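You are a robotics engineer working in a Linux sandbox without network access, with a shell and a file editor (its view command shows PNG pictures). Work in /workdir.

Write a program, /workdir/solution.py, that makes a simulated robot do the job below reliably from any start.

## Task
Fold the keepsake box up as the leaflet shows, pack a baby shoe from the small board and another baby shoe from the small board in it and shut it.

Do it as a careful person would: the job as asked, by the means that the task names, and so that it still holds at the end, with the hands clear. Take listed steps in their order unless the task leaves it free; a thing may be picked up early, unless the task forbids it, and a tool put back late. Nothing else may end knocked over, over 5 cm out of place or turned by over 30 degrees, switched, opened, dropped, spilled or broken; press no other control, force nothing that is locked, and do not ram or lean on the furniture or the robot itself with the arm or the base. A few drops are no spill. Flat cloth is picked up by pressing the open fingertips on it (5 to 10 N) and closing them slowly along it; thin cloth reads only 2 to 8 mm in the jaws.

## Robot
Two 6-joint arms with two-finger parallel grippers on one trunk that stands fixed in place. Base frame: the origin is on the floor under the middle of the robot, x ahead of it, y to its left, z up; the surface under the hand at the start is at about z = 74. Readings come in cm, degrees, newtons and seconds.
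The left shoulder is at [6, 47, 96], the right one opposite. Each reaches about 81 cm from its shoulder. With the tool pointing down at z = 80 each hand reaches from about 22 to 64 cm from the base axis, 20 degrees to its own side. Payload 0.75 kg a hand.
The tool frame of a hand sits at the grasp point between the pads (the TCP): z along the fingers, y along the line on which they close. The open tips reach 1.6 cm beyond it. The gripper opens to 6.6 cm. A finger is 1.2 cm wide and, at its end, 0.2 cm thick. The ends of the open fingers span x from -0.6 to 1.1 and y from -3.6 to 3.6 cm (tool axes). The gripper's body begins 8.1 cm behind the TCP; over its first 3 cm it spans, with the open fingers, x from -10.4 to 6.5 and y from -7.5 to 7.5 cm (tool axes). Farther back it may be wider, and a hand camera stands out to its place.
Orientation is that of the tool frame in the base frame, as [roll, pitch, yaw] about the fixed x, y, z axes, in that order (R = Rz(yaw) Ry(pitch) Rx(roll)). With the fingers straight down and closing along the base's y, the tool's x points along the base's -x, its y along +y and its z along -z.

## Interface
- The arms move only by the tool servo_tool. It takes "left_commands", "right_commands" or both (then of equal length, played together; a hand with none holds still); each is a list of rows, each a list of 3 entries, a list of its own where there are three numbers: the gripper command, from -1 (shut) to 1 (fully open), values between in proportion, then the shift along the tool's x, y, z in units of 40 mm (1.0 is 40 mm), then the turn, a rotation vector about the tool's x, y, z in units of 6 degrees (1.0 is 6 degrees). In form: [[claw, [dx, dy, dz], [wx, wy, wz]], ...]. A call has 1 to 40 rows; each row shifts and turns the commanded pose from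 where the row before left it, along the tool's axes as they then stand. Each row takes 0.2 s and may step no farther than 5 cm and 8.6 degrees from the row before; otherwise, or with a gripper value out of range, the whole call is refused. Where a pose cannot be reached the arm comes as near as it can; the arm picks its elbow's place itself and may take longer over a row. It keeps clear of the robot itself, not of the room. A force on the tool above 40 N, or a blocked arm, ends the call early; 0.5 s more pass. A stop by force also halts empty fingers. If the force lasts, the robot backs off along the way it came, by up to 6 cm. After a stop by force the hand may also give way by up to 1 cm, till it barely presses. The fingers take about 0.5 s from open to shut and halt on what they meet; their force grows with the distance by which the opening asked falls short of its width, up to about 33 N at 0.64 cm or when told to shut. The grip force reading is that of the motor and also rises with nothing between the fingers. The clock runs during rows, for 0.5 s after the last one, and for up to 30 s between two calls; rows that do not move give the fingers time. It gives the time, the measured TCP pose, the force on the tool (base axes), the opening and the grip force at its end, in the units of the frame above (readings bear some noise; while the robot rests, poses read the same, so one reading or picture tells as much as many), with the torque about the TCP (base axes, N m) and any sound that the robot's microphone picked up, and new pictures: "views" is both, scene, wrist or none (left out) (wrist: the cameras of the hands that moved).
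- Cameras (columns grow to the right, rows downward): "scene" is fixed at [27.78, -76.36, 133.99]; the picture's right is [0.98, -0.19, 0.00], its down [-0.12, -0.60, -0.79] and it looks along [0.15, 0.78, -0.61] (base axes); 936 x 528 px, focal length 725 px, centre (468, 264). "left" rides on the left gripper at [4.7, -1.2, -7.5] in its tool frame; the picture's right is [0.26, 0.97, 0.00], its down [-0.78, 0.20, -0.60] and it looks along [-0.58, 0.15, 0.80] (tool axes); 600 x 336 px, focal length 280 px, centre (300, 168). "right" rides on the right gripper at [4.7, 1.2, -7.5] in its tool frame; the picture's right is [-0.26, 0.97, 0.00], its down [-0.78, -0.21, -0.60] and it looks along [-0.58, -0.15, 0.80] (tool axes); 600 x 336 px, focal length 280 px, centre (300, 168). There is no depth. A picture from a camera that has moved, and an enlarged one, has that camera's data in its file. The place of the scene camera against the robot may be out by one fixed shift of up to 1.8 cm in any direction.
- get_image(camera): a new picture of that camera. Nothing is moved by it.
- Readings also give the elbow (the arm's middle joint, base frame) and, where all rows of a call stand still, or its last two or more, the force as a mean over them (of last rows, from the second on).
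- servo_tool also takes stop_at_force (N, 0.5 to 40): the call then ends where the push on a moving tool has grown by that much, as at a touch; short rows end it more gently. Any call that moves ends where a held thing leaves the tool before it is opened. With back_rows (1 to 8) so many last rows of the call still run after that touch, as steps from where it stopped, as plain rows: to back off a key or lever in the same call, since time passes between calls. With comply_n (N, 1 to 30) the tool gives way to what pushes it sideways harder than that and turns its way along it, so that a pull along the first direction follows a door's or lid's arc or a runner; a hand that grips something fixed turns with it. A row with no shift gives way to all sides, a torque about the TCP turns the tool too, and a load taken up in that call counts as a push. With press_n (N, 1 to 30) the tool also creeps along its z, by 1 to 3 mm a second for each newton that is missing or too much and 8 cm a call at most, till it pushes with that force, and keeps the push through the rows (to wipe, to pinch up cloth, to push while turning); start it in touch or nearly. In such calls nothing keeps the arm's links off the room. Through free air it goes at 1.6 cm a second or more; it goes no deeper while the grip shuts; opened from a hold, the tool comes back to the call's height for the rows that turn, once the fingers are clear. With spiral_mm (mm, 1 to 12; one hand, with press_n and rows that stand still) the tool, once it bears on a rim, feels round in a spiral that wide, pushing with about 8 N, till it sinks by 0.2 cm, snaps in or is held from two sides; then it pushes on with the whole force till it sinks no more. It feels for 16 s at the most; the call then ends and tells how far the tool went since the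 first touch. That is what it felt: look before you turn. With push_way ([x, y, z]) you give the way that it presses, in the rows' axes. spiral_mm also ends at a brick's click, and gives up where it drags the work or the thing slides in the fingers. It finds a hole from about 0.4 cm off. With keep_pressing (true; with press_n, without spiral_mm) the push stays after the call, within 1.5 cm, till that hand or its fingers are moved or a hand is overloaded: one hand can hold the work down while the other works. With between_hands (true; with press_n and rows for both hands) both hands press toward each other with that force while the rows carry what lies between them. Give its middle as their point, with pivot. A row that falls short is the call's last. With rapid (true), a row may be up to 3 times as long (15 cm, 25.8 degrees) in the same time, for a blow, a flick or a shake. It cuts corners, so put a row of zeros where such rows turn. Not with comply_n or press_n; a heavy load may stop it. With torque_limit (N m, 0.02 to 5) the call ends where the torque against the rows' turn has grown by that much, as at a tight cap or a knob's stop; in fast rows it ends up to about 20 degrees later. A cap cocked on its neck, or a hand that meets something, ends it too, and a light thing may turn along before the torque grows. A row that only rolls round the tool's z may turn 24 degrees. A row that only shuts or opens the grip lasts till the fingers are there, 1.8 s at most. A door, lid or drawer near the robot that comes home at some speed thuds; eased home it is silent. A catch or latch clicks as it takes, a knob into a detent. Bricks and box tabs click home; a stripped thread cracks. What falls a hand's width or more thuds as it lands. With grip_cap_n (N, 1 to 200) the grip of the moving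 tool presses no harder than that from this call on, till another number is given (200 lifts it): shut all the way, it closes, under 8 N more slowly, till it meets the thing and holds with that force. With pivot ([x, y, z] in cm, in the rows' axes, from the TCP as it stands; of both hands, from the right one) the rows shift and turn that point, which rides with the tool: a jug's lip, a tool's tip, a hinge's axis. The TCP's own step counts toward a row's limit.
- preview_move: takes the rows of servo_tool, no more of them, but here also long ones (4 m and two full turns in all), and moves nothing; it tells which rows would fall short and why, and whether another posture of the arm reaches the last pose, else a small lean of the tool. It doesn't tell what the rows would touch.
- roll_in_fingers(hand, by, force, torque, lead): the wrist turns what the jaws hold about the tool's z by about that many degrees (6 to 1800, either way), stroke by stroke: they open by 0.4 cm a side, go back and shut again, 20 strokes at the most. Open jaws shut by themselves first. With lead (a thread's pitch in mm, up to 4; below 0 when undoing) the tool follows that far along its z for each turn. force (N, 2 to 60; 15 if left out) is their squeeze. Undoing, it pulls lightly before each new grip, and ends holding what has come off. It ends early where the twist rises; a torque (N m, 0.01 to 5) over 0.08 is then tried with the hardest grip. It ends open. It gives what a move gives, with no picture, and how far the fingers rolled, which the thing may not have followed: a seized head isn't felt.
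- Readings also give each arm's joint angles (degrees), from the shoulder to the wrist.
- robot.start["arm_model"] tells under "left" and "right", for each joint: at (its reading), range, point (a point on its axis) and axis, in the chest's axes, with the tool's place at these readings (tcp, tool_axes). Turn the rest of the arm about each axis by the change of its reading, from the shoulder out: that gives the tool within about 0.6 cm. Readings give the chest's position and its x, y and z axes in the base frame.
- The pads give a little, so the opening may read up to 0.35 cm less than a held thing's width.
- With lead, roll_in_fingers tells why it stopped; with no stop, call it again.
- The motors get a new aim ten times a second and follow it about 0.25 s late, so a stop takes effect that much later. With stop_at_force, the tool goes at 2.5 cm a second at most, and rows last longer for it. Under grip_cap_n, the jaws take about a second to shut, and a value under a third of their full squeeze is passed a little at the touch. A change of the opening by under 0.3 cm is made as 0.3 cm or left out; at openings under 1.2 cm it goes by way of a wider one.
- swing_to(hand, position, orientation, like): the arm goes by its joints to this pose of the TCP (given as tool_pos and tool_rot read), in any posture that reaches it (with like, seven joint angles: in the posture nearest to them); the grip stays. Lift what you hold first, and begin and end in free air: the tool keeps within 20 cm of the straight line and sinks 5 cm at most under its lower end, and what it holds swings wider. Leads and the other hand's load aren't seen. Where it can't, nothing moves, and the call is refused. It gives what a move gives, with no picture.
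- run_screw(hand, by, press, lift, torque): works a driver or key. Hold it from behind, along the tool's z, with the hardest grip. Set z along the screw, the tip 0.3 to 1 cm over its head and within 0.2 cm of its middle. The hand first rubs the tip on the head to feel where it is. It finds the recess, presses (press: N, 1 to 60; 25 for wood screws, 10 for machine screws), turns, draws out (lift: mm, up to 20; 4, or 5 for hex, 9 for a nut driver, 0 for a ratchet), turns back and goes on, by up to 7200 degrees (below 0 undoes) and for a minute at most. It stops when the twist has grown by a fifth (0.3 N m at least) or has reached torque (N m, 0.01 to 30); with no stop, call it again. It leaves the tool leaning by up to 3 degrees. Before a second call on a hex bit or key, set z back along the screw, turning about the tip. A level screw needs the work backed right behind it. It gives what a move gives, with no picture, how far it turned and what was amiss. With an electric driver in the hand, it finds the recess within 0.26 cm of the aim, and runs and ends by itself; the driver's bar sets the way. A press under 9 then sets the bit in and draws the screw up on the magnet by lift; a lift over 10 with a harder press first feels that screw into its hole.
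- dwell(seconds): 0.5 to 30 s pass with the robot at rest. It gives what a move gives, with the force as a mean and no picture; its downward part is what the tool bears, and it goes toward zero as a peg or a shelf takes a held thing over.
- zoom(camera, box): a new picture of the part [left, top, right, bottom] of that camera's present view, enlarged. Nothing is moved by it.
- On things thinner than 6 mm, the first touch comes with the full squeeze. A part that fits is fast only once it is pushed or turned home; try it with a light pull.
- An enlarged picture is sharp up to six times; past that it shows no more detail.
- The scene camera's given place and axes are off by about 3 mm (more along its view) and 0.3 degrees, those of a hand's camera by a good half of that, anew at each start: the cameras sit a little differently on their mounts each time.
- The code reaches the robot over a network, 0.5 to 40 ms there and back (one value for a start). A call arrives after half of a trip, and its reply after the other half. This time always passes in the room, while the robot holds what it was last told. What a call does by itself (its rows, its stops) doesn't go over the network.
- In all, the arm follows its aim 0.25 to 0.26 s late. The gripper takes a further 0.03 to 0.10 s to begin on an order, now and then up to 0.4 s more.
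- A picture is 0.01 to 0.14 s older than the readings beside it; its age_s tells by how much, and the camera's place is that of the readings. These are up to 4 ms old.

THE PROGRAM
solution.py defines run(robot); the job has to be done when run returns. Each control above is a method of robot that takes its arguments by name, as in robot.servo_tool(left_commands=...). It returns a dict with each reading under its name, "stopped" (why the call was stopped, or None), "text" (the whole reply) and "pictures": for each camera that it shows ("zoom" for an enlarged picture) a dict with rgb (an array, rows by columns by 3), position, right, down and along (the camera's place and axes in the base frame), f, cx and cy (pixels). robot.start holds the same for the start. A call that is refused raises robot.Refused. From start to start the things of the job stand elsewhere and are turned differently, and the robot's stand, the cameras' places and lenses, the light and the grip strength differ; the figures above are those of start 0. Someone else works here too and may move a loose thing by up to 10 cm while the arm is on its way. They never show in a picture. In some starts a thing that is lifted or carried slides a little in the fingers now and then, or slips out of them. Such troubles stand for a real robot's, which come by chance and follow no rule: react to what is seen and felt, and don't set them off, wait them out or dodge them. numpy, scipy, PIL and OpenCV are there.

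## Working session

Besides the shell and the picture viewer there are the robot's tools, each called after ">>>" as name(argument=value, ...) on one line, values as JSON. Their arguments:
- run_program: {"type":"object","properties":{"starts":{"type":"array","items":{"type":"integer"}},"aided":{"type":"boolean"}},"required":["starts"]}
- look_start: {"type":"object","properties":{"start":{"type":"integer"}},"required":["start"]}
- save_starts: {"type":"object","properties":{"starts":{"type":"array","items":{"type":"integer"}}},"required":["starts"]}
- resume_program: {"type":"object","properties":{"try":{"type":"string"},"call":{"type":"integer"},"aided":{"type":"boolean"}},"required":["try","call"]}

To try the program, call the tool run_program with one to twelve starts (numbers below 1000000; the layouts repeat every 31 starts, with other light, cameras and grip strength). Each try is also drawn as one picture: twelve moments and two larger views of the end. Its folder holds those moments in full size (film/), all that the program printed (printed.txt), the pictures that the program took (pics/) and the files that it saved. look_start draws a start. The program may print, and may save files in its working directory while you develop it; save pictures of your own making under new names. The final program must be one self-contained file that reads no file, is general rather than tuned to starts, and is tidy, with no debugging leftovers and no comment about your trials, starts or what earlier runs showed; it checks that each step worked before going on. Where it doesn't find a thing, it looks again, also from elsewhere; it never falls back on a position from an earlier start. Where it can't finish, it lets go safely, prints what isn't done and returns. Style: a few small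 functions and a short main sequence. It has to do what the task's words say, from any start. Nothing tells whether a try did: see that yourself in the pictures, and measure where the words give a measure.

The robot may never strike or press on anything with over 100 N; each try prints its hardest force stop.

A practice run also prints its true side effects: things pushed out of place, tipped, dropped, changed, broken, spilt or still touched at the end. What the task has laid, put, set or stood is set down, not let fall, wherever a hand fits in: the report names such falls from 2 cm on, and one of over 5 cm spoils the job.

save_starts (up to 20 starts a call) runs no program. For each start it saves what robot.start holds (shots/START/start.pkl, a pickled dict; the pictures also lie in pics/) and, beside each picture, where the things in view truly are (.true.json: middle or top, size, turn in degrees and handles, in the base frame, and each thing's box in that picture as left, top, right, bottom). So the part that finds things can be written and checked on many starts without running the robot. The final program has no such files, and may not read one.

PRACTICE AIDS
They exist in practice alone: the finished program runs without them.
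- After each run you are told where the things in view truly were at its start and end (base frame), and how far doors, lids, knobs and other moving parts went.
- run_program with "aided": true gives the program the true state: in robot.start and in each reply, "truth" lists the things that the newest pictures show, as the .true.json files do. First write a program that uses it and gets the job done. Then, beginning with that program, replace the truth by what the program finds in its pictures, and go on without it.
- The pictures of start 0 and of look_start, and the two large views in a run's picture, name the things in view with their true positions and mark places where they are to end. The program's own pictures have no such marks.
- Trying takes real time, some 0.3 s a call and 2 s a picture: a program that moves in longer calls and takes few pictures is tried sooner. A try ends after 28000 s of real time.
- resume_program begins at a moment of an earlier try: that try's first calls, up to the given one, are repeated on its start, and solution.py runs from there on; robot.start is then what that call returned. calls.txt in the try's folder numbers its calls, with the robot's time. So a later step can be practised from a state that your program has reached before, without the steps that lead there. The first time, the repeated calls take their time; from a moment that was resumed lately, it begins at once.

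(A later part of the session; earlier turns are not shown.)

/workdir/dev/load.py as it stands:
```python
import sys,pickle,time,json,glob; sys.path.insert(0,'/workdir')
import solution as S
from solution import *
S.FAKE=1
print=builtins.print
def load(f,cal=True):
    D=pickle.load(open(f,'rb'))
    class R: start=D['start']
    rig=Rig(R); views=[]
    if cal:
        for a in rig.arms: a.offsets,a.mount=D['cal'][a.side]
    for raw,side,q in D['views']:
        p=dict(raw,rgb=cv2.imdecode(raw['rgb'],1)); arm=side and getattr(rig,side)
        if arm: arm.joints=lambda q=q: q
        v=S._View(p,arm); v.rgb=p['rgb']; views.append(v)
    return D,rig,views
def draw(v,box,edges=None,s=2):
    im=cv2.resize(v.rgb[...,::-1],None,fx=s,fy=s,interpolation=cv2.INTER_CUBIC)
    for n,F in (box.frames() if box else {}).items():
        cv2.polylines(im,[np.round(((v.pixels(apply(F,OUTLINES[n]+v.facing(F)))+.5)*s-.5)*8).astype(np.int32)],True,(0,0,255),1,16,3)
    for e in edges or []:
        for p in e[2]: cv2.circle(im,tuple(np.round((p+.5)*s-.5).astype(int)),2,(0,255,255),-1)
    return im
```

>>> run_program(starts=[4,11,8], aided=true)

```text
start 4: the program ran to its end; ended at 251 s after 167 calls; force stops 0; side effects: baby shoe a is still touched; baby shoe a was dropped, not set down; baby shoe was let fall 8 cm into its place; picture: runs/075_start4/film.png
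truly, at the start (base frame, cm): keepsake box middle [44.6, -1.7, 74.1], turned 179.0 degrees; baby shoe middle [49.6, 30.5, 76.2], turned 64.0 degrees; keepsake box inside top [44.6, -1.9, 74.3], turned 179.0 degrees; baby shoe middle [36.8, 36.2, 76.2], turned 69.0 degrees; keepsake box right side middle [33.6, -1.5, 74.1], turned to -0.0 degrees (shut 90.0, open 0.0); keepsake box right back ear middle [33.5, -12.3, 74.1], turned to 0.0 degrees (shut 90.0, open 0.0); keepsake box back wall middle [44.4, -12.6, 74.1], turned to -0.0 degrees (shut 90.0, open 0.0); keepsake box right front ear middle [33.8, 9.2, 74.1], turned to -0.0 degrees (shut 90.0, open 0.0); keepsake box right lid wing middle [34.4, -23.2, 74.1], turned to 0.0 degrees (shut 90.0, open 0.0); keepsake box front wall middle [44.7, 9.2, 74.1], turned to -0.0 degrees (shut 90.0, open 0.0); keepsake box lid middle [44.3, -23.0, 74.1], turned to 0.0 degrees (shut 90.0, open 0.0); small board middle [43.2, 33.3, 74.2], turned 66.0 degrees; keepsake box wall top middle [44.8, 12.3, 74.1], turned to -0.0 degrees (shut 90.0, open 0.0); keepsake box left side middle [55.5, -1.8, 74.1], turned to -0.0 degrees (shut 90.0, open 0.0); keepsake box left back ear middle [55.3, -12.6, 74.1], turned to 0.0 degrees (shut 90.0, open 0.0); keepsake box inner wall middle [44.8, 15.4, 74.1], turned to -0.0 degrees (shut 90.0, open 0.0)
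truly, at the end (base frame, cm): keepsake box middle [44.6, -1.7, 74.1], turned 179.0 degrees; baby shoe middle [17.9, 40.1, 75.5], turned -148.0 degrees; keepsake box inside top [44.6, -1.9, 74.3], turned 179.0 degrees; baby shoe middle [28.3, 20.5, 75.9], turned -133.0 degrees; keepsake box right front ear middle [33.8, 9.2, 74.1], turned to -0.0 degrees (shut 90.0, open 0.0); keepsake box inner wall middle [44.8, 15.4, 74.1], turned to -0.0 degrees (shut 90.0, open 0.0); keepsake box wall top middle [44.8, 12.3, 74.1], turned to -0.0 degrees (shut 90.0, open 0.0); keepsake box front wall middle [44.7, 9.2, 74.1], turned to -0.0 degrees (shut 90.0, open 0.0); keepsake box lid flap middle [44.1, -32.9, 74.1], turned to 0.0 degrees (shut 90.0, open 0.0); small board middle [43.3, 33.3, 74.2], turned 66.0 degrees; keepsake box right side middle [33.6, -1.5, 74.1], turned to -0.0 degrees (shut 90.0, open 0.0); keepsake box lid middle [44.3, -23.0, 74.1], turned to 0.0 degrees (shut 90.0, open 0.0); keepsake box right lid wing middle [34.4, -23.2, 74.1], turned to 0.0 degrees (shut 90.0, open 0.0); keepsake box left lid wing middle [54.1, -23.5, 74.1], turned to 0.0 degrees (shut 90.0, open 0.0); keepsake box left front ear middle [55.6, 8.9, 74.1], turned to -0.0 degrees (shut 90.0, open 0.0); keepsake box back wall middle [44.4, -12.6, 74.1], turned to -0.0 degrees (shut 90.0, open 0.0)
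truly, parts that move: keepsake box right side turns from 90 (shut) to 0 (open) degrees: -0 at the start, -0 to -0 on the way, -0 at the end; keepsake box right back ear turns from 90 (shut) to 0 (open) degrees: 0 at the start, 0 to 0 on the way, 0 at the end; keepsake box back wall turns from 90 (shut) to 0 (open) degrees: -0 at the start, -0 to -0 on the way, -0 at the end; keepsake box right front ear turns from 90 (shut) to 0 (open) degrees: -0 at the start, -0 to -0 on the way, -0 at the end; keepsake box right lid wing turns from 90 (shut) to 0 (open) degrees: 0 at the start, 0 to 0 on the way, 0 at the end; keepsake box front wall turns from 90 (shut) to 0 (open) degrees: -0 at the start, -0 to -0 on the way, -0 at the end; keepsake box lid turns from 90 (shut) to 0 (open) degrees: 0 at the start, 0 to 0 on the way, 0 at the end; keepsake box wall top turns from 90 (shut) to 0 (open) degrees: -0 at the start, -0 to -0 on the way, -0 at the end

start 11: the program ran to its end; ended at 167 s after 145 calls; force stops 0; side effects: none; picture: runs/075_start11/film.png
truly, at the start (base frame, cm): keepsake box middle [48.2, -8.9, 74.1], turned 170.0 degrees; baby shoe middle [52.5, 24.5, 76.2], turned -88.0 degrees; keepsake box inside top [48.2, -9.1, 74.3], turned 170.0 degrees; baby shoe middle [38.5, 24.7, 76.2], turned -93.0 degrees; small board middle [45.5, 24.7, 74.2], turned -91.0 degrees; keepsake box right side middle [37.4, -7.1, 74.1], turned to -0.0 degrees (shut 90.0, open 0.0); keepsake box right back ear middle [35.6, -17.7, 74.1], turned to 0.0 degrees (shut 90.0, open 0.0); keepsake box right front ear middle [39.3, 3.5, 74.1], turned to -0.0 degrees (shut 90.0, open 0.0); keepsake box inner wall middle [51.1, 7.9, 74.1],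 turned to -0.0 degrees (shut 90.0, open 0.0); keepsake box wall top middle [50.5, 4.9, 74.1], turned to -0.0 degrees (shut 90.0, open 0.0); keepsake box right lid wing middle [34.9, -28.6, 74.1], turned to 0.0 degrees (shut 90.0, open 0.0); keepsake box back wall middle [46.3, -19.7, 74.1], turned to -0.0 degrees (shut 90.0, open 0.0); keepsake box front wall middle [50.0, 1.9, 74.1], turned to -0.0 degrees (shut 90.0, open 0.0); keepsake box lid middle [44.6, -29.9, 74.1], turned to 0.0 degrees (shut 90.0, open 0.0)
truly, at the end (base frame, cm): keepsake box middle [48.2, -8.9, 74.1], turned 170.0 degrees; baby shoe middle [38.6, 23.8, 76.2], turned -94.0 degrees; keepsake box inside top [48.2, -9.1, 74.3], turned 170.0 degrees; baby shoe middle [52.5, 24.3, 76.2], turned -87.0 degrees; small board middle [45.5, 24.2, 74.2], turned -89.0 degrees; keepsake box lid flap middle [42.9, -39.7, 74.1], turned to 0.0 degrees (shut 90.0, open 0.0); keepsake box right front ear middle [39.3, 3.5, 74.1], turned to -0.0 degrees (shut 90.0, open 0.0); keepsake box inner wall middle [51.1, 7.9, 74.1], turned to -0.0 degrees (shut 90.0, open 0.0); keepsake box lid middle [44.6, -29.9, 74.1], turned to 0.0 degrees (shut 90.0, open 0.0); keepsake box wall top middle [50.5, 4.9, 74.1], turned to -0.0 degrees (shut 90.0, open 0.0); keepsake box right lid wing middle [34.9, -28.6, 74.1], turned to 0.0 degrees (shut 90.0, open 0.0); keepsake box left lid wing middle [54.2, -31.9, 74.1], turned to 0.0 degrees (shut 90.0, open 0.0); keepsake box front wall middle [50.0, 1.9, 74.1], turned to -0.0 degrees (shut 90.0, open 0.0); keepsake box back wall middle [46.3, -19.7, 74.1], turned to -0.0 degrees (shut 90.0, open 0.0); keepsake box right back ear middle [35.6, -17.7, 74.1], turned to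 0.0 degrees (shut 90.0, open 0.0); keepsake box right side middle [37.4, -7.1, 74.1], turned to -0.0 degrees (shut 90.0, open 0.0)
truly, parts that move: keepsake box right side turns from 90 (shut) to 0 (open) degrees: -0 at the start, -0 to -0 on the way, -0 at the end; keepsake box right back ear turns from 90 (shut) to 0 (open) degrees: 0 at the start, 0 to 0 on the way, 0 at the end; keepsake box right front ear turns from 90 (shut) to 0 (open) degrees: -0 at the start, -0 to -0 on the way, -0 at the end; keepsake box inner wall turns from 90 (shut) to 0 (open) degrees: -0 at the start, -0 to -0 on the way, -0 at the end; keepsake box wall top turns from 90 (shut) to 0 (open) degrees: -0 at the start, -0 to -0 on the way, -0 at the end; keepsake box right lid wing turns from 90 (shut) to 0 (open) degrees: 0 at the start, 0 to 0 on the way, 0 at the end; keepsake box back wall turns from 90 (shut) to 0 (open) degrees: -0 at the start, -0 to -0 on the way, -0 at the end; keepsake box front wall turns from 90 (shut) to 0 (open) degrees: -0 at the start, -0 to -0 on the way, -0 at the end

start 8: the program ran to its end; ended at 166 s after 145 calls; force stops 0; side effects: none; picture: runs/075_start8/film.png
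truly, at the start (base frame, cm): keepsake box middle [44.6, -3.7, 74.1], turned 173.0 degrees; baby shoe middle [31.4, 26.4, 76.2], turned -106.0 degrees; keepsake box inside top [44.5, -3.9, 74.3], turned 173.0 degrees; baby shoe middle [45.0, 23.0, 76.2], turned -101.0 degrees; small board middle [38.2, 24.7, 74.2], turned -104.0 degrees; keepsake box inner wall middle [46.5, 13.3, 74.1], turned to 0.0 degrees (shut 90.0, open 0.0); keepsake box right back ear middle [32.5, -13.1, 74.1], turned to 0.0 degrees (shut 90.0, open 0.0); keepsake box right side middle [33.7, -2.4, 74.1], turned to -0.0 degrees (shut 90.0, open 0.0); keepsake box wall top middle [46.2, 10.2, 74.1], turned to -0.0 degrees (shut 90.0, open 0.0); keepsake box back wall middle [43.3, -14.5, 74.1], turned to -0.0 degrees (shut 90.0, open 0.0); keepsake box right front ear middle [35.0, 8.3, 74.1], turned to -0.0 degrees (shut 90.0, open 0.0); keepsake box front wall middle [45.8, 7.2, 74.1], turned to -0.0 degrees (shut 90.0, open 0.0); keepsake box right lid wing middle [32.3, -24.1, 74.1], turned to 0.0 degrees (shut 90.0, open 0.0); keepsake box lid middle [42.1, -24.9, 74.1], turned to 0.0 degrees (shut 90.0, open 0.0); keepsake box left front ear middle [56.6, 5.8, 74.1], turned to -0.0 degrees (shut 90.0, open 0.0); keepsake box left back ear middle [54.2, -15.6, 74.1], turned to 0.0 degrees (shut 90.0, open 0.0)
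truly, at the end (base frame, cm): keepsake box middle [44.6, -3.7, 74.1], turned 173.0 degrees; baby shoe middle [31.2, 25.3, 76.2], turned -107.0 degrees; keepsake box inside top [44.5, -3.9, 74.3], turned 173.0 degrees; baby shoe middle [44.9, 22.8, 76.2], turned -100.0 degrees; small board middle [38.1, 24.4, 74.2], turned -103.0 degrees; keepsake box right front ear middle [35.0, 8.3, 74.1], turned to -0.0 degrees (shut 90.0, open 0.0); keepsake box lid flap middle [41.0, -34.7, 74.1], turned to 0.0 degrees (shut 90.0, open 0.0); keepsake box inner wall middle [46.5, 13.3, 74.1], turned to 0.0 degrees (shut 90.0, open 0.0); keepsake box wall top middle [46.2, 10.2, 74.1], turned to -0.0 degrees (shut 90.0, open 0.0); keepsake box lid middle [42.1, -24.9, 74.1], turned to 0.0 degrees (shut 90.0, open 0.0); keepsake box front wall middle [45.8, 7.2, 74.1], turned to -0.0 degrees (shut 90.0, open 0.0); keepsake box right lid wing middle [32.3, -24.1, 74.1], turned to 0.0 degrees (shut 90.0, open 0.0); keepsake box left lid wing middle [51.8, -26.3, 74.1], turned to 0.0 degrees (shut 90.0, open 0.0); keepsake box right side middle [33.7, -2.4, 74.1], turned to -0.0 degrees (shut 90.0, open 0.0); keepsake box back wall middle [43.3, -14.5, 74.1], turned to -0.0 degrees (shut 90.0, open 0.0); keepsake box right back ear middle [32.5, -13.1, 74.1], turned to 0.0 degrees (shut 90.0, open 0.0)
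truly, parts that move: keepsake box inner wall turns from 90 (shut) to 0 (open) degrees: 0 at the start, 0 to 0 on the way, 0 at the end; keepsake box right back ear turns from 90 (shut) to 0 (open) degrees: 0 at the start, 0 to 0 on the way, 0 at the end; keepsake box right side turns from 90 (shut) to 0 (open) degrees: -0 at the start, -0 to -0 on the way, -0 at the end; keepsake box wall top turns from 90 (shut) to 0 (open) degrees: -0 at the start, -0 to -0 on the way, -0 at the end; keepsake box back wall turns from 90 (shut) to 0 (open) degrees: -0 at the start, -0 to -0 on the way, -0 at the end; keepsake box right front ear turns from 90 (shut) to 0 (open) degrees: -0 at the start, -0 to -0 on the way, -0 at the end; keepsake box front wall turns from 90 (shut) to 0 (open) degrees: -0 at the start, -0 to -0 on the way, -0 at the end; keepsake box right lid wing turns from 90 (shut) to 0 (open) degrees: 0 at the start, 0 to 0 on the way, 0 at the end
```

```bash
cd /workdir; grep -E "^#[0-9]+ (20|10) " runs/075_start11/log.txt | cut -c1-700; for s in 4 8 11; do echo == $s; grep -E "^#[0-9]+ (14|22|200) |STOP|SOUND" runs/075_start$s/log.txt | cut -c1-90 | paste - - | cut -c1-170; tail -3 runs/075_start$s/printed.txt | cut -c1-200; done
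```

```text
#29 20 3.5 3.5 7 25:every row is in reach 24:right hand would fall short: row 3 (row 3: the arm would meet the robot's body; short by 1.1 cm and 0.0 degrees; no clear posture  23:right hand would fall short: row 3 (row 3: the arm would meet the robot's body; short by 2.0 cm and 0.0 degrees; no clear posture  22:right hand would fall short: row 3 (row 3: the arm would meet the robot's body; short by 3.0 cm and 0.0 degrees; no clear posture  21:right hand would fall short: row 3 (row 3: the arm would meet the robot's body; short by 4.1 cm and 0.0 degrees; no clear posture 
#34 20 3.5 3.5 -5 25:every row is in reach 24:right hand would fall short: row 3 (row 3: the arm would meet the robot's body; short by 1.1 cm and 0.0 degrees; no clear posture  23:right hand would fall short: row 3 (row 3: the arm would meet the robot's body; short by 2.1 cm and 0.0 degrees; no clear posture  22:right hand would fall short: row 3 (row 3: the arm would meet the robot's body; short by 3.2 cm and 0.0 degrees; no clear posture  21:right hand would fall short: row 3 (row 3: the arm would meet the robot's body; short by 4.2 cm and 0.0 degrees; no clear posture 
#39 20 4.1 3.5 7 25:every row is in reach 24:right hand would fall short: row 3 (row 3: the arm would meet the robot's body; short by 1.0 cm and 0.0 degrees; no clear posture  23:right hand would fall short: row 3 (row 3: the arm would meet the robot's body; short by 2.0 cm and 0.0 degrees; no clear posture  22:right hand would fall short: row 3 (row 3: the arm would meet the robot's body; short by 2.8 cm and 0.0 degrees; no clear posture  21:right hand would fall short: row 3 (row 3: the arm would meet the robot's body; short by 3.8 cm and 0.0 degrees; no clear posture 
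#44 10 3.5 3.5 7 25:every row is in reach 24:right hand would fall short: row 3 (row 3: the arm would meet the robot's body; short by 0.4 cm and 0.0 degrees; no clear posture  23:right hand would fall short: row 3 (row 3: the arm would meet the robot's body; short by 1.5 cm and 0.0 degrees; no clear posture  22:right hand would fall short: row 3 (row 3: the arm would meet the robot's body; short by 2.5 cm and 0.0 degrees; no clear posture  21:right hand would fall short: row 3 (row 3: the arm would meet the robot's body; short by 3.3 cm and 0.0 degrees; no clear posture 
#49 20 3.5 6.6 7 25:every row is in reach 24:right hand would fall short: row 3 (row 3: the arm would meet the robot's body; short by 1.1 cm and 0.0 degrees; no clear posture  23:right hand would fall short: row 3 (row 3: the arm would meet the robot's body; short by 2.0 cm and 0.0 degrees; no clear posture  22:right hand would fall short: row 3 (row 3: the arm would meet the robot's body; short by 3.0 cm and 0.0 degrees; no clear posture  21:right hand would fall short: row 3 (row 3: the arm would meet the robot's body; short by 4.1 cm and 0.0 degrees; no clear posture 
== 4
#60 14 grip [ 0.1 -0.1  0.2] (76.2, -18.0, 0) 2.96 1.0	STOP 61 stopped in row 1 (left hand): the held thing left the tool; the commanded pose is 
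#61 14 up [ 0.1 -0.1  0.2] (76.2, -18.0, 0) 2.21 0.2	#61 14 side [ 0.1 -0.1  0.2] (76.2, -18.0, 0) 2.21 0.2
#61 14 down [ 0.1 -0.1  0.2] (76.2, -18.0, 0) 2.21 0.2	STOP 74 stopped in row 8 (left hand): the held thing left the tool; the commanded pose is 
#74 22 grip [ 0.1 -0.3  0.2] (76.2, -15.0, 0) 0.0 25.9	#75 22 up [-0.3 -0.1  7.1] (76.2, -15.0, 0) 0.0 25.9
#76 22 side [-0.2 -0.3  7. ] (76.2, -15.0, 0) 0.0 25.6	#77 22 down [-0.1 -0.  -0.5] (76.2, -15.0, 0) 0.0 26.3
#93 200 grip [-0.1 -0.6 -0. ] (75.8, -50.0, 0) 0.0 25.8	#94 200 up [-0.3 -0.5  7.4] (75.8, -50.0, 0) 0.0 25.8
#95 200 side [ 0.  -0.4  7.6] (75.8, -50.0, 0) 0.0 26.7	#96 200 down [-0.4 -0.6  0.1] (75.8, -50.0, 0) 0.0 25.3
#115 14 grip [-0.  -0.2  0.1] (76.2, -23.0, 0) 2.34 0.1	#116 14 up [-0.3 -0.4  6.8] (76.2, -23.0, 0) 0.0 0.8
#117 14 side [-0.3 -0.3  6.8] (76.2, -23.0, 0) 0.0 1.2	#118 14 down [-0.4 -0.4 -0.2] (76.2, -23.0, 0) 0.0 0.9
#146 22 grip [-0.1  0.9 -0.5] (76.1, 83.0, 82) 1.68 18.8	#147 22 up [-0.   0.9 -0.4] (83.8, 83.0, 81) 1.66 18.4
#148 22 side [-0.2  0.9 -0.3] (83.5, 81.0, 81) 1.67 18.7	#149 22 down [-0.2  0.9 -0.5] (76.5, 81.0, 81) 1.67 19.1
#162 200 grip [-0.1  0.9 -0.5] (76.3, 76.0, 81) 1.64 30.4	#163 200 up [ 0.   0.9 -0.4] (83.7, 78.0, 81) 1.64 30.4
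#164 200 side [-0.   0.9 -0.4] (83.8, 75.0, 80) 1.64 30.3	#165 200 down [-0.1  0.9 -0.6] (76.3, 75.0, 80) 1.64 30.3
== 8
#60 14 grip [-0.6 -0.3 -0.5] (76.2, -17.0, 0) 3.6 11.4	#61 14 up [-0.5 -0.3 -0.5] (83.9, -16.0, 0) 3.6 11.9
#62 14 side [-0.5 -0.3 -0.4] (83.8, -17.0, 0) 3.6 12.5	#63 14 down [-0.5 -0.3 -0.6] (76.3, -16.0, 0) 3.6 12.0
#76 22 grip [-0.7 -0.3 -0.5] (76.4, -16.0, 1) 3.5 19.0	#77 22 up [-0.8 -0.3 -0.5] (83.7, -16.0, 1) 3.5 19.4
#78 22 side [-0.8 -0.3 -0.5] (84.0, -17.0, 1) 3.5 19.3	#79 22 down [-0.8 -0.3 -0.5] (76.2, -17.0, 1) 3.5 19.1
#92 200 grip [-0.6 -0.3 -0.6] (76.5, -16.0, 1) 3.55 32.8	#93 200 up [-0.7 -0.3 -0.5] (83.6, -16.0, 1) 3.55 32.6
#94 200 side [-0.6 -0.3 -0.6] (84.1, -16.0, 1) 3.54 32.1	#95 200 down [-0.7 -0.3 -0.6] (76.3, -17.0, 0) 3.54 32.8
#108 14 grip [-0.3 -0.3 -0.4] (76.2, -17.0, 0) 3.67 12.9	#109 14 up [-0.3 -0.3 -0.3] (83.4, -17.0, 1) 3.67 12.4
#110 14 side [-0.3 -0.2 -0.3] (83.6, -16.0, 1) 3.67 12.7	STOP 111 stopped in row 3 (left hand): the held thing left the tool; the commanded pose is
#111 14 down [-0.7 -0.5  4.6] (76.2, -17.0, 0) 1.73 0.0	#124 22 grip [-0.3 -0.3 -0.5] (76.2, -17.0, 0) 3.64 19.1
#125 22 up [-0.4 -0.3 -0.4] (83.6, -18.0, 0) 3.64 18.7	#126 22 side [-0.4 -0.3 -0.4] (83.8, -17.0, 0) 3.64 19.5
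#127 22 down [-0.4 -0.3 -0.5] (76.3, -17.0, 1) 3.64 18.9	#140 200 grip [-0.5 -0.3 -0.6] (76.3, -16.0, 0) 3.57 33.3
#141 200 up [-0.5 -0.3 -0.5] (83.7, -17.0, 0) 3.57 33.0	#142 200 side [-0.5 -0.3 -0.5] (84.0, -17.0, 0) 3.55 33.4
#143 200 down [-0.5 -0.3 -0.6] (76.3, -17.0, 0) 3.55 32.3	
== 11
#60 14 grip [-0.5 -0.6 -0.5] (76.3, -3.0, 0) 3.57 11.9	#61 14 up [-0.5 -0.6 -0.5] (83.8, -4.0, 1) 3.57 11.9
#62 14 side [-0.4 -0.6 -0.5] (83.8, -3.0, 0) 3.57 12.1	#63 14 down [-0.5 -0.5 -0.5] (76.4, -3.0, 0) 3.57 11.8
#76 22 grip [-0.4 -0.6 -0.6] (76.4, -3.0, 0) 3.58 19.2	#77 22 up [-0.4 -0.6 -0.6] (84.1, -3.0, 0) 3.58 19.1
#78 22 side [-0.4 -0.6 -0.7] (83.9, -4.0, 1) 3.58 19.2	#79 22 down [-0.4 -0.6 -0.6] (76.4, -3.0, 0) 3.58 19.2
#92 200 grip [-0.5 -0.6 -0.6] (76.4, -3.0, 1) 3.54 32.2	#93 200 up [-0.5 -0.6 -0.7] (84.1, -3.0, 1) 3.54 32.6
#94 200 side [-0.5 -0.6 -0.7] (84.1, -3.0, 1) 3.54 32.6	#95 200 down [-0.5 -0.6 -0.6] (76.2, -3.0, 1) 3.54 32.2
#108 14 grip [-0.3 -0.6 -0.4] (76.2, -4.0, 0) 3.63 11.4	#109 14 up [-0.3 -0.6 -0.4] (83.7, -4.0, 0) 3.63 12.0
#110 14 side [-0.3 -0.6 -0.4] (83.8, -4.0, 0) 3.63 11.8	#111 14 down [-0.2 -0.6 -0.4] (76.2, -4.0, 0) 3.63 11.6
#124 22 grip [-0.3 -0.6 -0.6] (76.4, -3.0, 0) 3.58 19.5	#125 22 up [-0.3 -0.7 -0.6] (84.0, -3.0, 1) 3.58 19.2
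#126 22 side [-0.4 -0.6 -0.6] (83.9, -3.0, 0) 3.58 19.5	#127 22 down [-0.3 -0.6 -0.5] (76.3, -3.0, 1) 3.58 19.2
#140 200 grip [-0.6 -0.6 -0.6] (76.7, -4.0, 2) 3.52 32.9	#141 200 up [-0.5 -0.6 -0.6] (83.8, -4.0, 0) 3.52 32.3
#142 200 side [-0.6 -0.6 -0.6] (83.8, -4.0, 1) 3.52 32.6	#143 200 down [-0.5 -0.6 -0.6] (76.5, -4.0, 1) 3.52 32.5
```

```bash
cd /workdir; for d in runs/074*; do echo -n "${d#runs/074_} "; grep -E "down \[[^]]*\] F\[[^]]*\] w6" $d/log.txt | sed -E 's/.*down \[ *[-0-9.]+ +[-0-9.]+ +([-0-9.]+) *\].*/\1/' | tr '\n' ' '; grep calibrated $d/log.txt | cut -d' ' -f3- | cut -c1-130; done; python3 - <<'EOF'
import sys; sys.path.insert(0,'/workdir/dev')
from load import *
ims=[]
for f in ('runs/074_start4/shoe0590.pkl','runs/074_start8/shoe0608.pkl'):
    D,rig,views=load(f); ims.append(views[0].rgb[...,::-1])
cv2.imwrite('tmp/a.png',np.hstack(ims))
EOF
```

```text
start0 0.4 0.2 0.2 0.2 0.4 0.3 0.4 1242 0.99 [41.2 -1.6  9.2] [ 1.1  0.6 -0.9 -2.4 -0.6 -0.2] [-0.9  0.  -0.5  1.7  1.2 -2.6]
start10 0.2 0.6 0.4 0.2 0.2 0.2 1027 0.99 [ 36.6  -4.  -21.7] [ 1.3 -0.4  0.6 -1.9 -1.2  1.3] [-0.6 -0.2  0.3  1.   1.6 -0.5]
start11 0.8 0.5 0.5 1073 0.96 [48.3 -8.6 -9.4] [-0.9 -0.4  0.   1.4  0.7 -2.8] [-2.9 -2.1  2.  10.1 -2.9 -1.9]
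start12 0.3 0.6 0.4 0.3 0.2 0.3 1206 0.98 [42.6 -7.1 14.5] [-1.3 -0.6  0.8  1.4 -0.2  0.3] [ 0.5  0.5 -1.1  0.4 -0.8 -1.4]
start14 0.1 0.3 0.3 0.1 0.2 0.3 0.2 1086 0.98 [ 38.2  -8.4 -13.9] [-0.7 -0.   0.1  0.8  1.7 -3. ] [ 1.1  0.5 -0.3 -2.2 -0.5  0.2]
start15 0.5 0.3 0.3 0.5 0.4 0.4 1222 0.98 [42.2 -6.3 14.6] [-1.3  0.  -0.3  3.3  2.2 -2.1] [ 0.8 -0.1  0.1 -1.9  0.9 -0.7]
start16 0.4 0.3 0.3 0.2 0.4 0.3 0.3 1114 0.97 [36.7 -5.1  8.1] [-0.4  0.  -0.2  1.6 -0.7 -2.8] [ 1.1  0.2 -0.3 -2.8 -0.6 -3.9]
start4 0.2 0.3 0.1 0.2 0.2 0.3 1158 0.98 [44.2 -1.3 -0.7] [ 1.8  0.7 -0.5 -5.8  0.4  0.3] [ 0.9  1.1 -2.  -1.4  2.6  4.6]
start5 0.4 0.4 0.3 0.4 0.3 0.4 989 0.98 [ 43.  -10.7 -10. ] [ 0.1 -0.1  0.2 -0.1 -1.6  1.5] [-0.3  0.2 -0.9  1.1 -0.1  4.9]
start6 0.4 0.3 0.3 0.4 0.3 0.3 1158 0.99 [37.7 -5.8 15.2] [ 1.4  0.4 -0.8 -2.2 -1.4  4.6] [-0.6 -0.2  0.1  0.5  0.2 -1.3]
start7 0.3 0.4 0.3 0.3 0.5 0.2 0.4 1206 0.99 [48.1 -0.7  5.4] [-1.3 -0.5  0.6  3.2 -0.3 -0.9] [-0.2  0.3 -1.   1.7  0.3  2.5]
start8 0.4 0.2 0.2 0.4 0.3 0.4 1139 1.0 [44.8 -3.2 -5.7] [-1.1  0.4 -0.7  1.1  2.1 -0.7] [ 1.2  0.4 -1.1 -1.3 -1.1  0.5]
```

View /workdir/tmp/a.png

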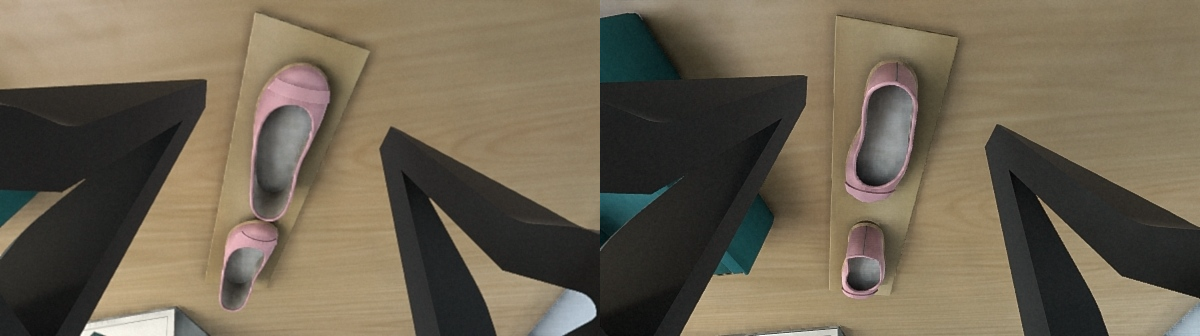

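```bash
cd /workdir; ls; ls src dev; wc -l src/*.py; cat dev/b.sh; cat src/core.py
```

```text
dev
pics
runs
shots
solution.py
src
start0
tmp
dev:
b.sh
base.py
e1.py
e2.py
e3.py
e4.py
e5.py
e6.py
e7.py
e8.py
fake.py
fit0.py
fit1.py
geom.py
l.sh
lid.sh
load.py
mk.sh
mont.py
pinch_ear.txt
res.sh
show.py
smoke.py
srch.py
steps_ctx6.py
t.sh

src:
core.py
devhead.py
devmain.py
e1.py
e2.py
e3.py
lid.py
look.py
m1.py
m2.py
m3.py
m4.py
main.py
model.py
shoes.py
steps.py
vision.py
x1.py
x2.py
x3.py
x4.py
x5.py
x6.py
x7.py
  266 src/core.py
   41 src/devhead.py
   40 src/devmain.py
   15 src/e1.py
   10 src/e2.py
   28 src/e3.py
  135 src/lid.py
   87 src/look.py
    6 src/m1.py
    5 src/m2.py
    3 src/m3.py
    5 src/m4.py
   30 src/main.py
   87 src/model.py
  124 src/shoes.py
  413 src/steps.py
  203 src/vision.py
   23 src/x1.py
   41 src/x2.py
   17 src/x3.py
   18 src/x4.py
    8 src/x5.py
    7 src/x6.py
    3 src/x7.py
 1615 total
#!/bin/bash
cd /workdir; cat src/core.py src/model.py src/vision.py src/look.py src/devhead.py src/steps.py src/shoes.py src/lid.py src/devmain.py "$@" > solution.py; python3 -c "import solution"
from contextlib import suppress
from functools import lru_cache

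import cv2
import numpy as np
from scipy.ndimage import map_coordinates
from scipy.spatial.transform import Rotation

X, Y, UP = np.eye(3)
TABLE = 74.0
OPEN = 6.6
TIP = np.array([0.3, 0, 1.6])                    # middle of the shut fingertips, tool frame
LAG = np.array([.25, .48, .41, .14, .1, .25])    # degrees by which friction holds each joint back
GIVE = np.array([.7, .2, .28, .7, .42, 2.])      # degrees by which each joint yields per N m
JOINTS = [0, 1, 3, 4, 5, 6]


class Failure(Exception):
    """A step of the job could not be completed."""


# ---------------------------------------------------------------- geometry

def unit(v):
    return np.asarray(v, float) / np.linalg.norm(v)


def rot(v):
    """Rotation matrix of a rotation vector in degrees."""
    return cv2.Rodrigues(np.radians(np.asarray(v, float)))[0]


def rotvec(R):
    return Rotation.from_matrix(R).as_rotvec(degrees=True)


def pose(p, R=np.eye(3)):
    T = np.eye(4)
    T[:3, :3], T[:3, 3] = R, p
    return T


def about(point, v):
    """Turn by the rotation vector v about an axis through point."""
    R = rot(v)
    return pose(point - R @ point, R)


def apply(T, p):
    return np.asarray(p, float) @ T[:3, :3].T + T[:3, 3]


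def frame(z, x):
    """Tool orientation with the fingers along z and the hand camera on the side x."""
    z = unit(z)
    x = unit(x - z * np.dot(x, z))
    return np.column_stack([x, np.cross(z, x), z])


def leaning(toward, degrees, camera):
    """Fingers down, the wrist leaning toward a level direction."""
    return rot(degrees * np.cross(UP, unit(toward))) @ frame(-UP, camera)


def tool(p, R, offset=0):
    """TCP pose that puts the fingertips, or a point offset from them, at p."""
    return pose(np.asarray(p, float) - R @ (TIP + offset), R)


def blend(A, B, s):
    turn = rotvec(A[:3, :3].T @ B[:3, :3])
    return pose(A[:3, 3] + s * (B[:3, 3] - A[:3, 3]), A[:3, :3] @ rot(s * turn))


def gap(A, B):
    """Distance and angle between two poses."""
    return np.linalg.norm(B[:3, 3] - A[:3, 3]), np.linalg.norm(rotvec(A[:3, :3].T @ B[:3, :3]))


# ---------------------------------------------------------------- arms

class Chain:
    """Kinematics of one arm."""

    def __init__(self, start, side):
        model, chest = start['arm_model'][side], np.array(start['chest position'])
        self.at = np.array(model['at'])[JOINTS]
        self.limits = np.array(model['range'])[JOINTS].T
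        self.points = np.array(model['point'])[JOINTS] + chest
        self.axes = np.array([unit(model['axis'][i]) for i in JOINTS])
        axes = Rotation.from_matrix(np.transpose(model['tool_axes'])).as_matrix()
        self.home = pose(model['tcp'] + chest, axes)

    def jacobian(self, q):
        T, points, axes = np.eye(4), [], []
        for point, axis, angle in zip(self.points, self.axes, q - self.at):
            points.append(apply(T, point))
            axes.append(T[:3, :3] @ axis)
            T = T @ about(point, axis * angle)
        T = T @ self.home
        return T, np.vstack([np.cross(axes, T[:3, 3] - points).T, np.transpose(axes)])

    def forward(self, q):
        return self.jacobian(q)[0]

    def inverse(self, G, q):
        """Joint angles near q for the pose G, and the miss that remains."""
        for _ in range(40):
            T, J = self.jacobian(q)
            error = np.r_[G[:3, 3] - T[:3, 3], 20 * cv2.Rodrigues(G[:3, :3] @ T[:3, :3].T)[0].ravel()]
            if np.abs(error).max() < 2e-3:
                break
            J[3:] *= 20
            step = np.degrees(np.linalg.solve(J.T @ J + .3 * np.eye(6), J.T @ error))
            q = np.clip(q + step * min(1, 25 / np.abs(step).max()), *self.limits)
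        return q, np.abs(error).max()

    def solve(self, G):
        """Joint angles for the pose G with the elbow up and the wrist bent down."""
        out = G[:3, 3] - 20 * G[:3, 2] - self.points[1]
        waist = self.axes[0][2] * np.degrees(np.arctan2(out[1], out[0]))
        spin = rotvec(frame(G[:3, 2], -out * [1, 1, 0] - 30 * UP).T @ G[:3, :3])[2]
        tries = [self.inverse(G, np.array([waist, 25, 80, 0, 60, np.clip(s * spin, -170, 170)])) for s in (1, -1)]
        return min(tries, key=lambda t: (t[1] > .05, t[0][4] < 0, abs(t[0][3])))


class Arm:
    """Queues the rows of one arm, with allowance for its joint offsets, friction and give."""

    def __init__(self, rig, side):
        self.rig, self.side = rig, side
        self.sign = 1 if side == 'left' else -1
        self.chain = Chain(rig.start, side)
        self.offsets, self.mount = np.zeros((2, 6))
        self.width = self.reading('grip_width')
        self.free = True
        self.reset()

    def reset(self):
        self.way, self.bend, self.load, self.lead = np.zeros(6), np.zeros(6), np.zeros(3), np.zeros(3)
        self.aim, self.wanted, self.rows = self.joints(), None, []

    def reading(self, name):
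        return self.rig.last[f'{self.side}_{name}']

    def joints(self):
        """Joint readings, refined by the finer reading of the TCP."""
        q = np.array(self.reading('joint angles'))[JOINTS]
        T, J = self.chain.jacobian(q)
        J, error = J[:3], self.reading('tool_pos') - T[:3, 3]
        return q + np.degrees(J.T @ np.linalg.solve(J @ J.T + 10 * np.eye(3), error))

    def pose(self):
        return self.chain.forward(self.joints() + self.offsets)

    def goal(self):
        return self.chain.forward(self.aim + self.offsets)

    def command(self):
        lag = LAG + [0, .008 * self.aim[1], 0, 0, 0, 0]
        return self.chain.forward(self.aim + self.bend + lag * self.way)

    def row(self, q, load, width):
        T, J = self.chain.jacobian(q)
        bend = GIVE * (J.T @ np.r_[load, np.cross(T[:3, :3] @ TIP, load)]) / 100
        before, q = self.command(), q - self.offsets
        self.way = np.clip(self.way + (q + bend - self.aim - self.bend) / .06, -1, 1)
        self.aim, self.bend, self.load, self.width = q, bend, load, width
        after = self.command()
        count = int(np.max(np.divide(gap(before, after), [4.8, 8.4]))) + 1
        for i in range(count):
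            D = np.linalg.inv(blend(before, after, i / count)) @ blend(before, after, (i + 1) / count)
            self.rows.append([min(1., 2 * width / OPEN - 1), (D[:3, 3] / 4).tolist(), (rotvec(D[:3, :3]) / 6).tolist()])

    def to(self, G, load=None, width=None, step=2.5, turn=5, rows=1):
        """Queue a straight move; load is the force that the fingertips exert at its end."""
        A, load0, width0 = self.goal(), self.load, self.width
        load = load0 if load is None else load * np.ones(3)
        width = width0 if width is None else width
        distance, angle = gap(A, G)
        count = max(rows, int(max(distance / step, angle / turn, np.linalg.norm(load - load0) / 4)) + 1)
        for s in np.arange(1, count + 1) / count:
            q, miss = self.chain.inverse(blend(A, G, s), self.aim + self.offsets)
            if miss > .5:
                raise Failure(f'the {self.side} hand cannot reach {np.round(G[:3, 3])}')
            self.row(q, load0 + s * (load - load0), width0 + s * (width - width0))
        return self

    def shift(self, by, **how):
        return self.to(pose(by) @ self.goal(), **how)

    def stay(self, **how):
        return self.to(self.goal(), **how)

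    def swing(self, G, width=None):
        """Queue a move by the joints through free air."""
        q0, (q1, miss) = self.aim + self.offsets, self.chain.solve(G)
        if miss > .5:
            raise Failure(f'the {self.side} hand cannot reach {np.round(G[:3, 3])}')
        path = np.linspace(q0, q1, 21)
        poses = [self.chain.forward(q) for q in path]
        steps = np.array([gap(a, b) for a, b in zip(poses, poses[1:])]) / [3.2, 6]
        cost = np.r_[0, np.cumsum(np.maximum(steps.max(1), np.abs(q1 - q0).max() / 160 + 1e-6))]
        for c in np.linspace(0, cost[-1], int(cost[-1]) + 2)[1:]:
            s = np.interp(c, cost, np.linspace(0, 1, 21))
            self.row(q0 + s * (q1 - q0), np.zeros(3), self.width if width is None else width)
        return self

    def follow(self, G, axes=np.eye(3), **how):
        """Queue a move to G against a load; what is missing along the given axes is made up in the next moves."""
        self.free, self.wanted = False, (G, axes)
        return self.to(pose(self.lead) @ G, **how)

    def settle(self):
        """Take note of where the last move has ended."""
        if self.wanted:
            (G, axes), self.wanted = self.wanted, None
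            miss = apply(G, TIP) - apply(self.pose(), TIP)
            self.lead = np.clip((self.lead + .7 * miss) @ np.transpose(axes), -1.2, 1.2) @ axes
        elif self.free and not self.load.any():
            self.aim = self.joints()

    def go(self, **options):
        return self.rig.go(**options)


class Rig:
    """Both arms and the cameras."""

    def __init__(self, robot):
        self.robot = robot
        self.start = self.last = robot.start
        self.clicks = 0
        self.left, self.right = self.arms = Arm(self, 'left'), Arm(self, 'right')

    def go(self, **options):
        """Play the queued rows of both arms together; False if they ended because a held thing left the jaws."""
        moving = [arm for arm in self.arms if arm.rows]
        count = max(len(arm.rows) for arm in moving)
        rows = {}
        for arm in moving:
            still = [arm.rows[-1][0], [0, 0, 0], [0, 0, 0]]
            rows[f'{arm.side}_commands'], arm.rows = arm.rows + [still] * (count - len(arm.rows)), []
        for i in range(0, count, 40):
            self.heed(self.robot.servo_tool(**{key: r[i:i + 40] for key, r in rows.items()}, **options))
            if self.last['stopped']:
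                for arm in moving:
                    arm.reset()
                if 'left the tool' in self.last['stopped']:
                    return False
                raise Failure(f"a move was stopped: {self.last['stopped']}")
        for arm in moving:
            arm.settle()
        return True

    def heed(self, reply):
        self.last = reply
        self.clicks += reply['text'].count('click')

    def wait(self, seconds):
        self.heed(self.robot.dwell(seconds=seconds))

    def picture(self, camera):
        return self.robot.get_image(camera=camera)['pictures'][camera]
```

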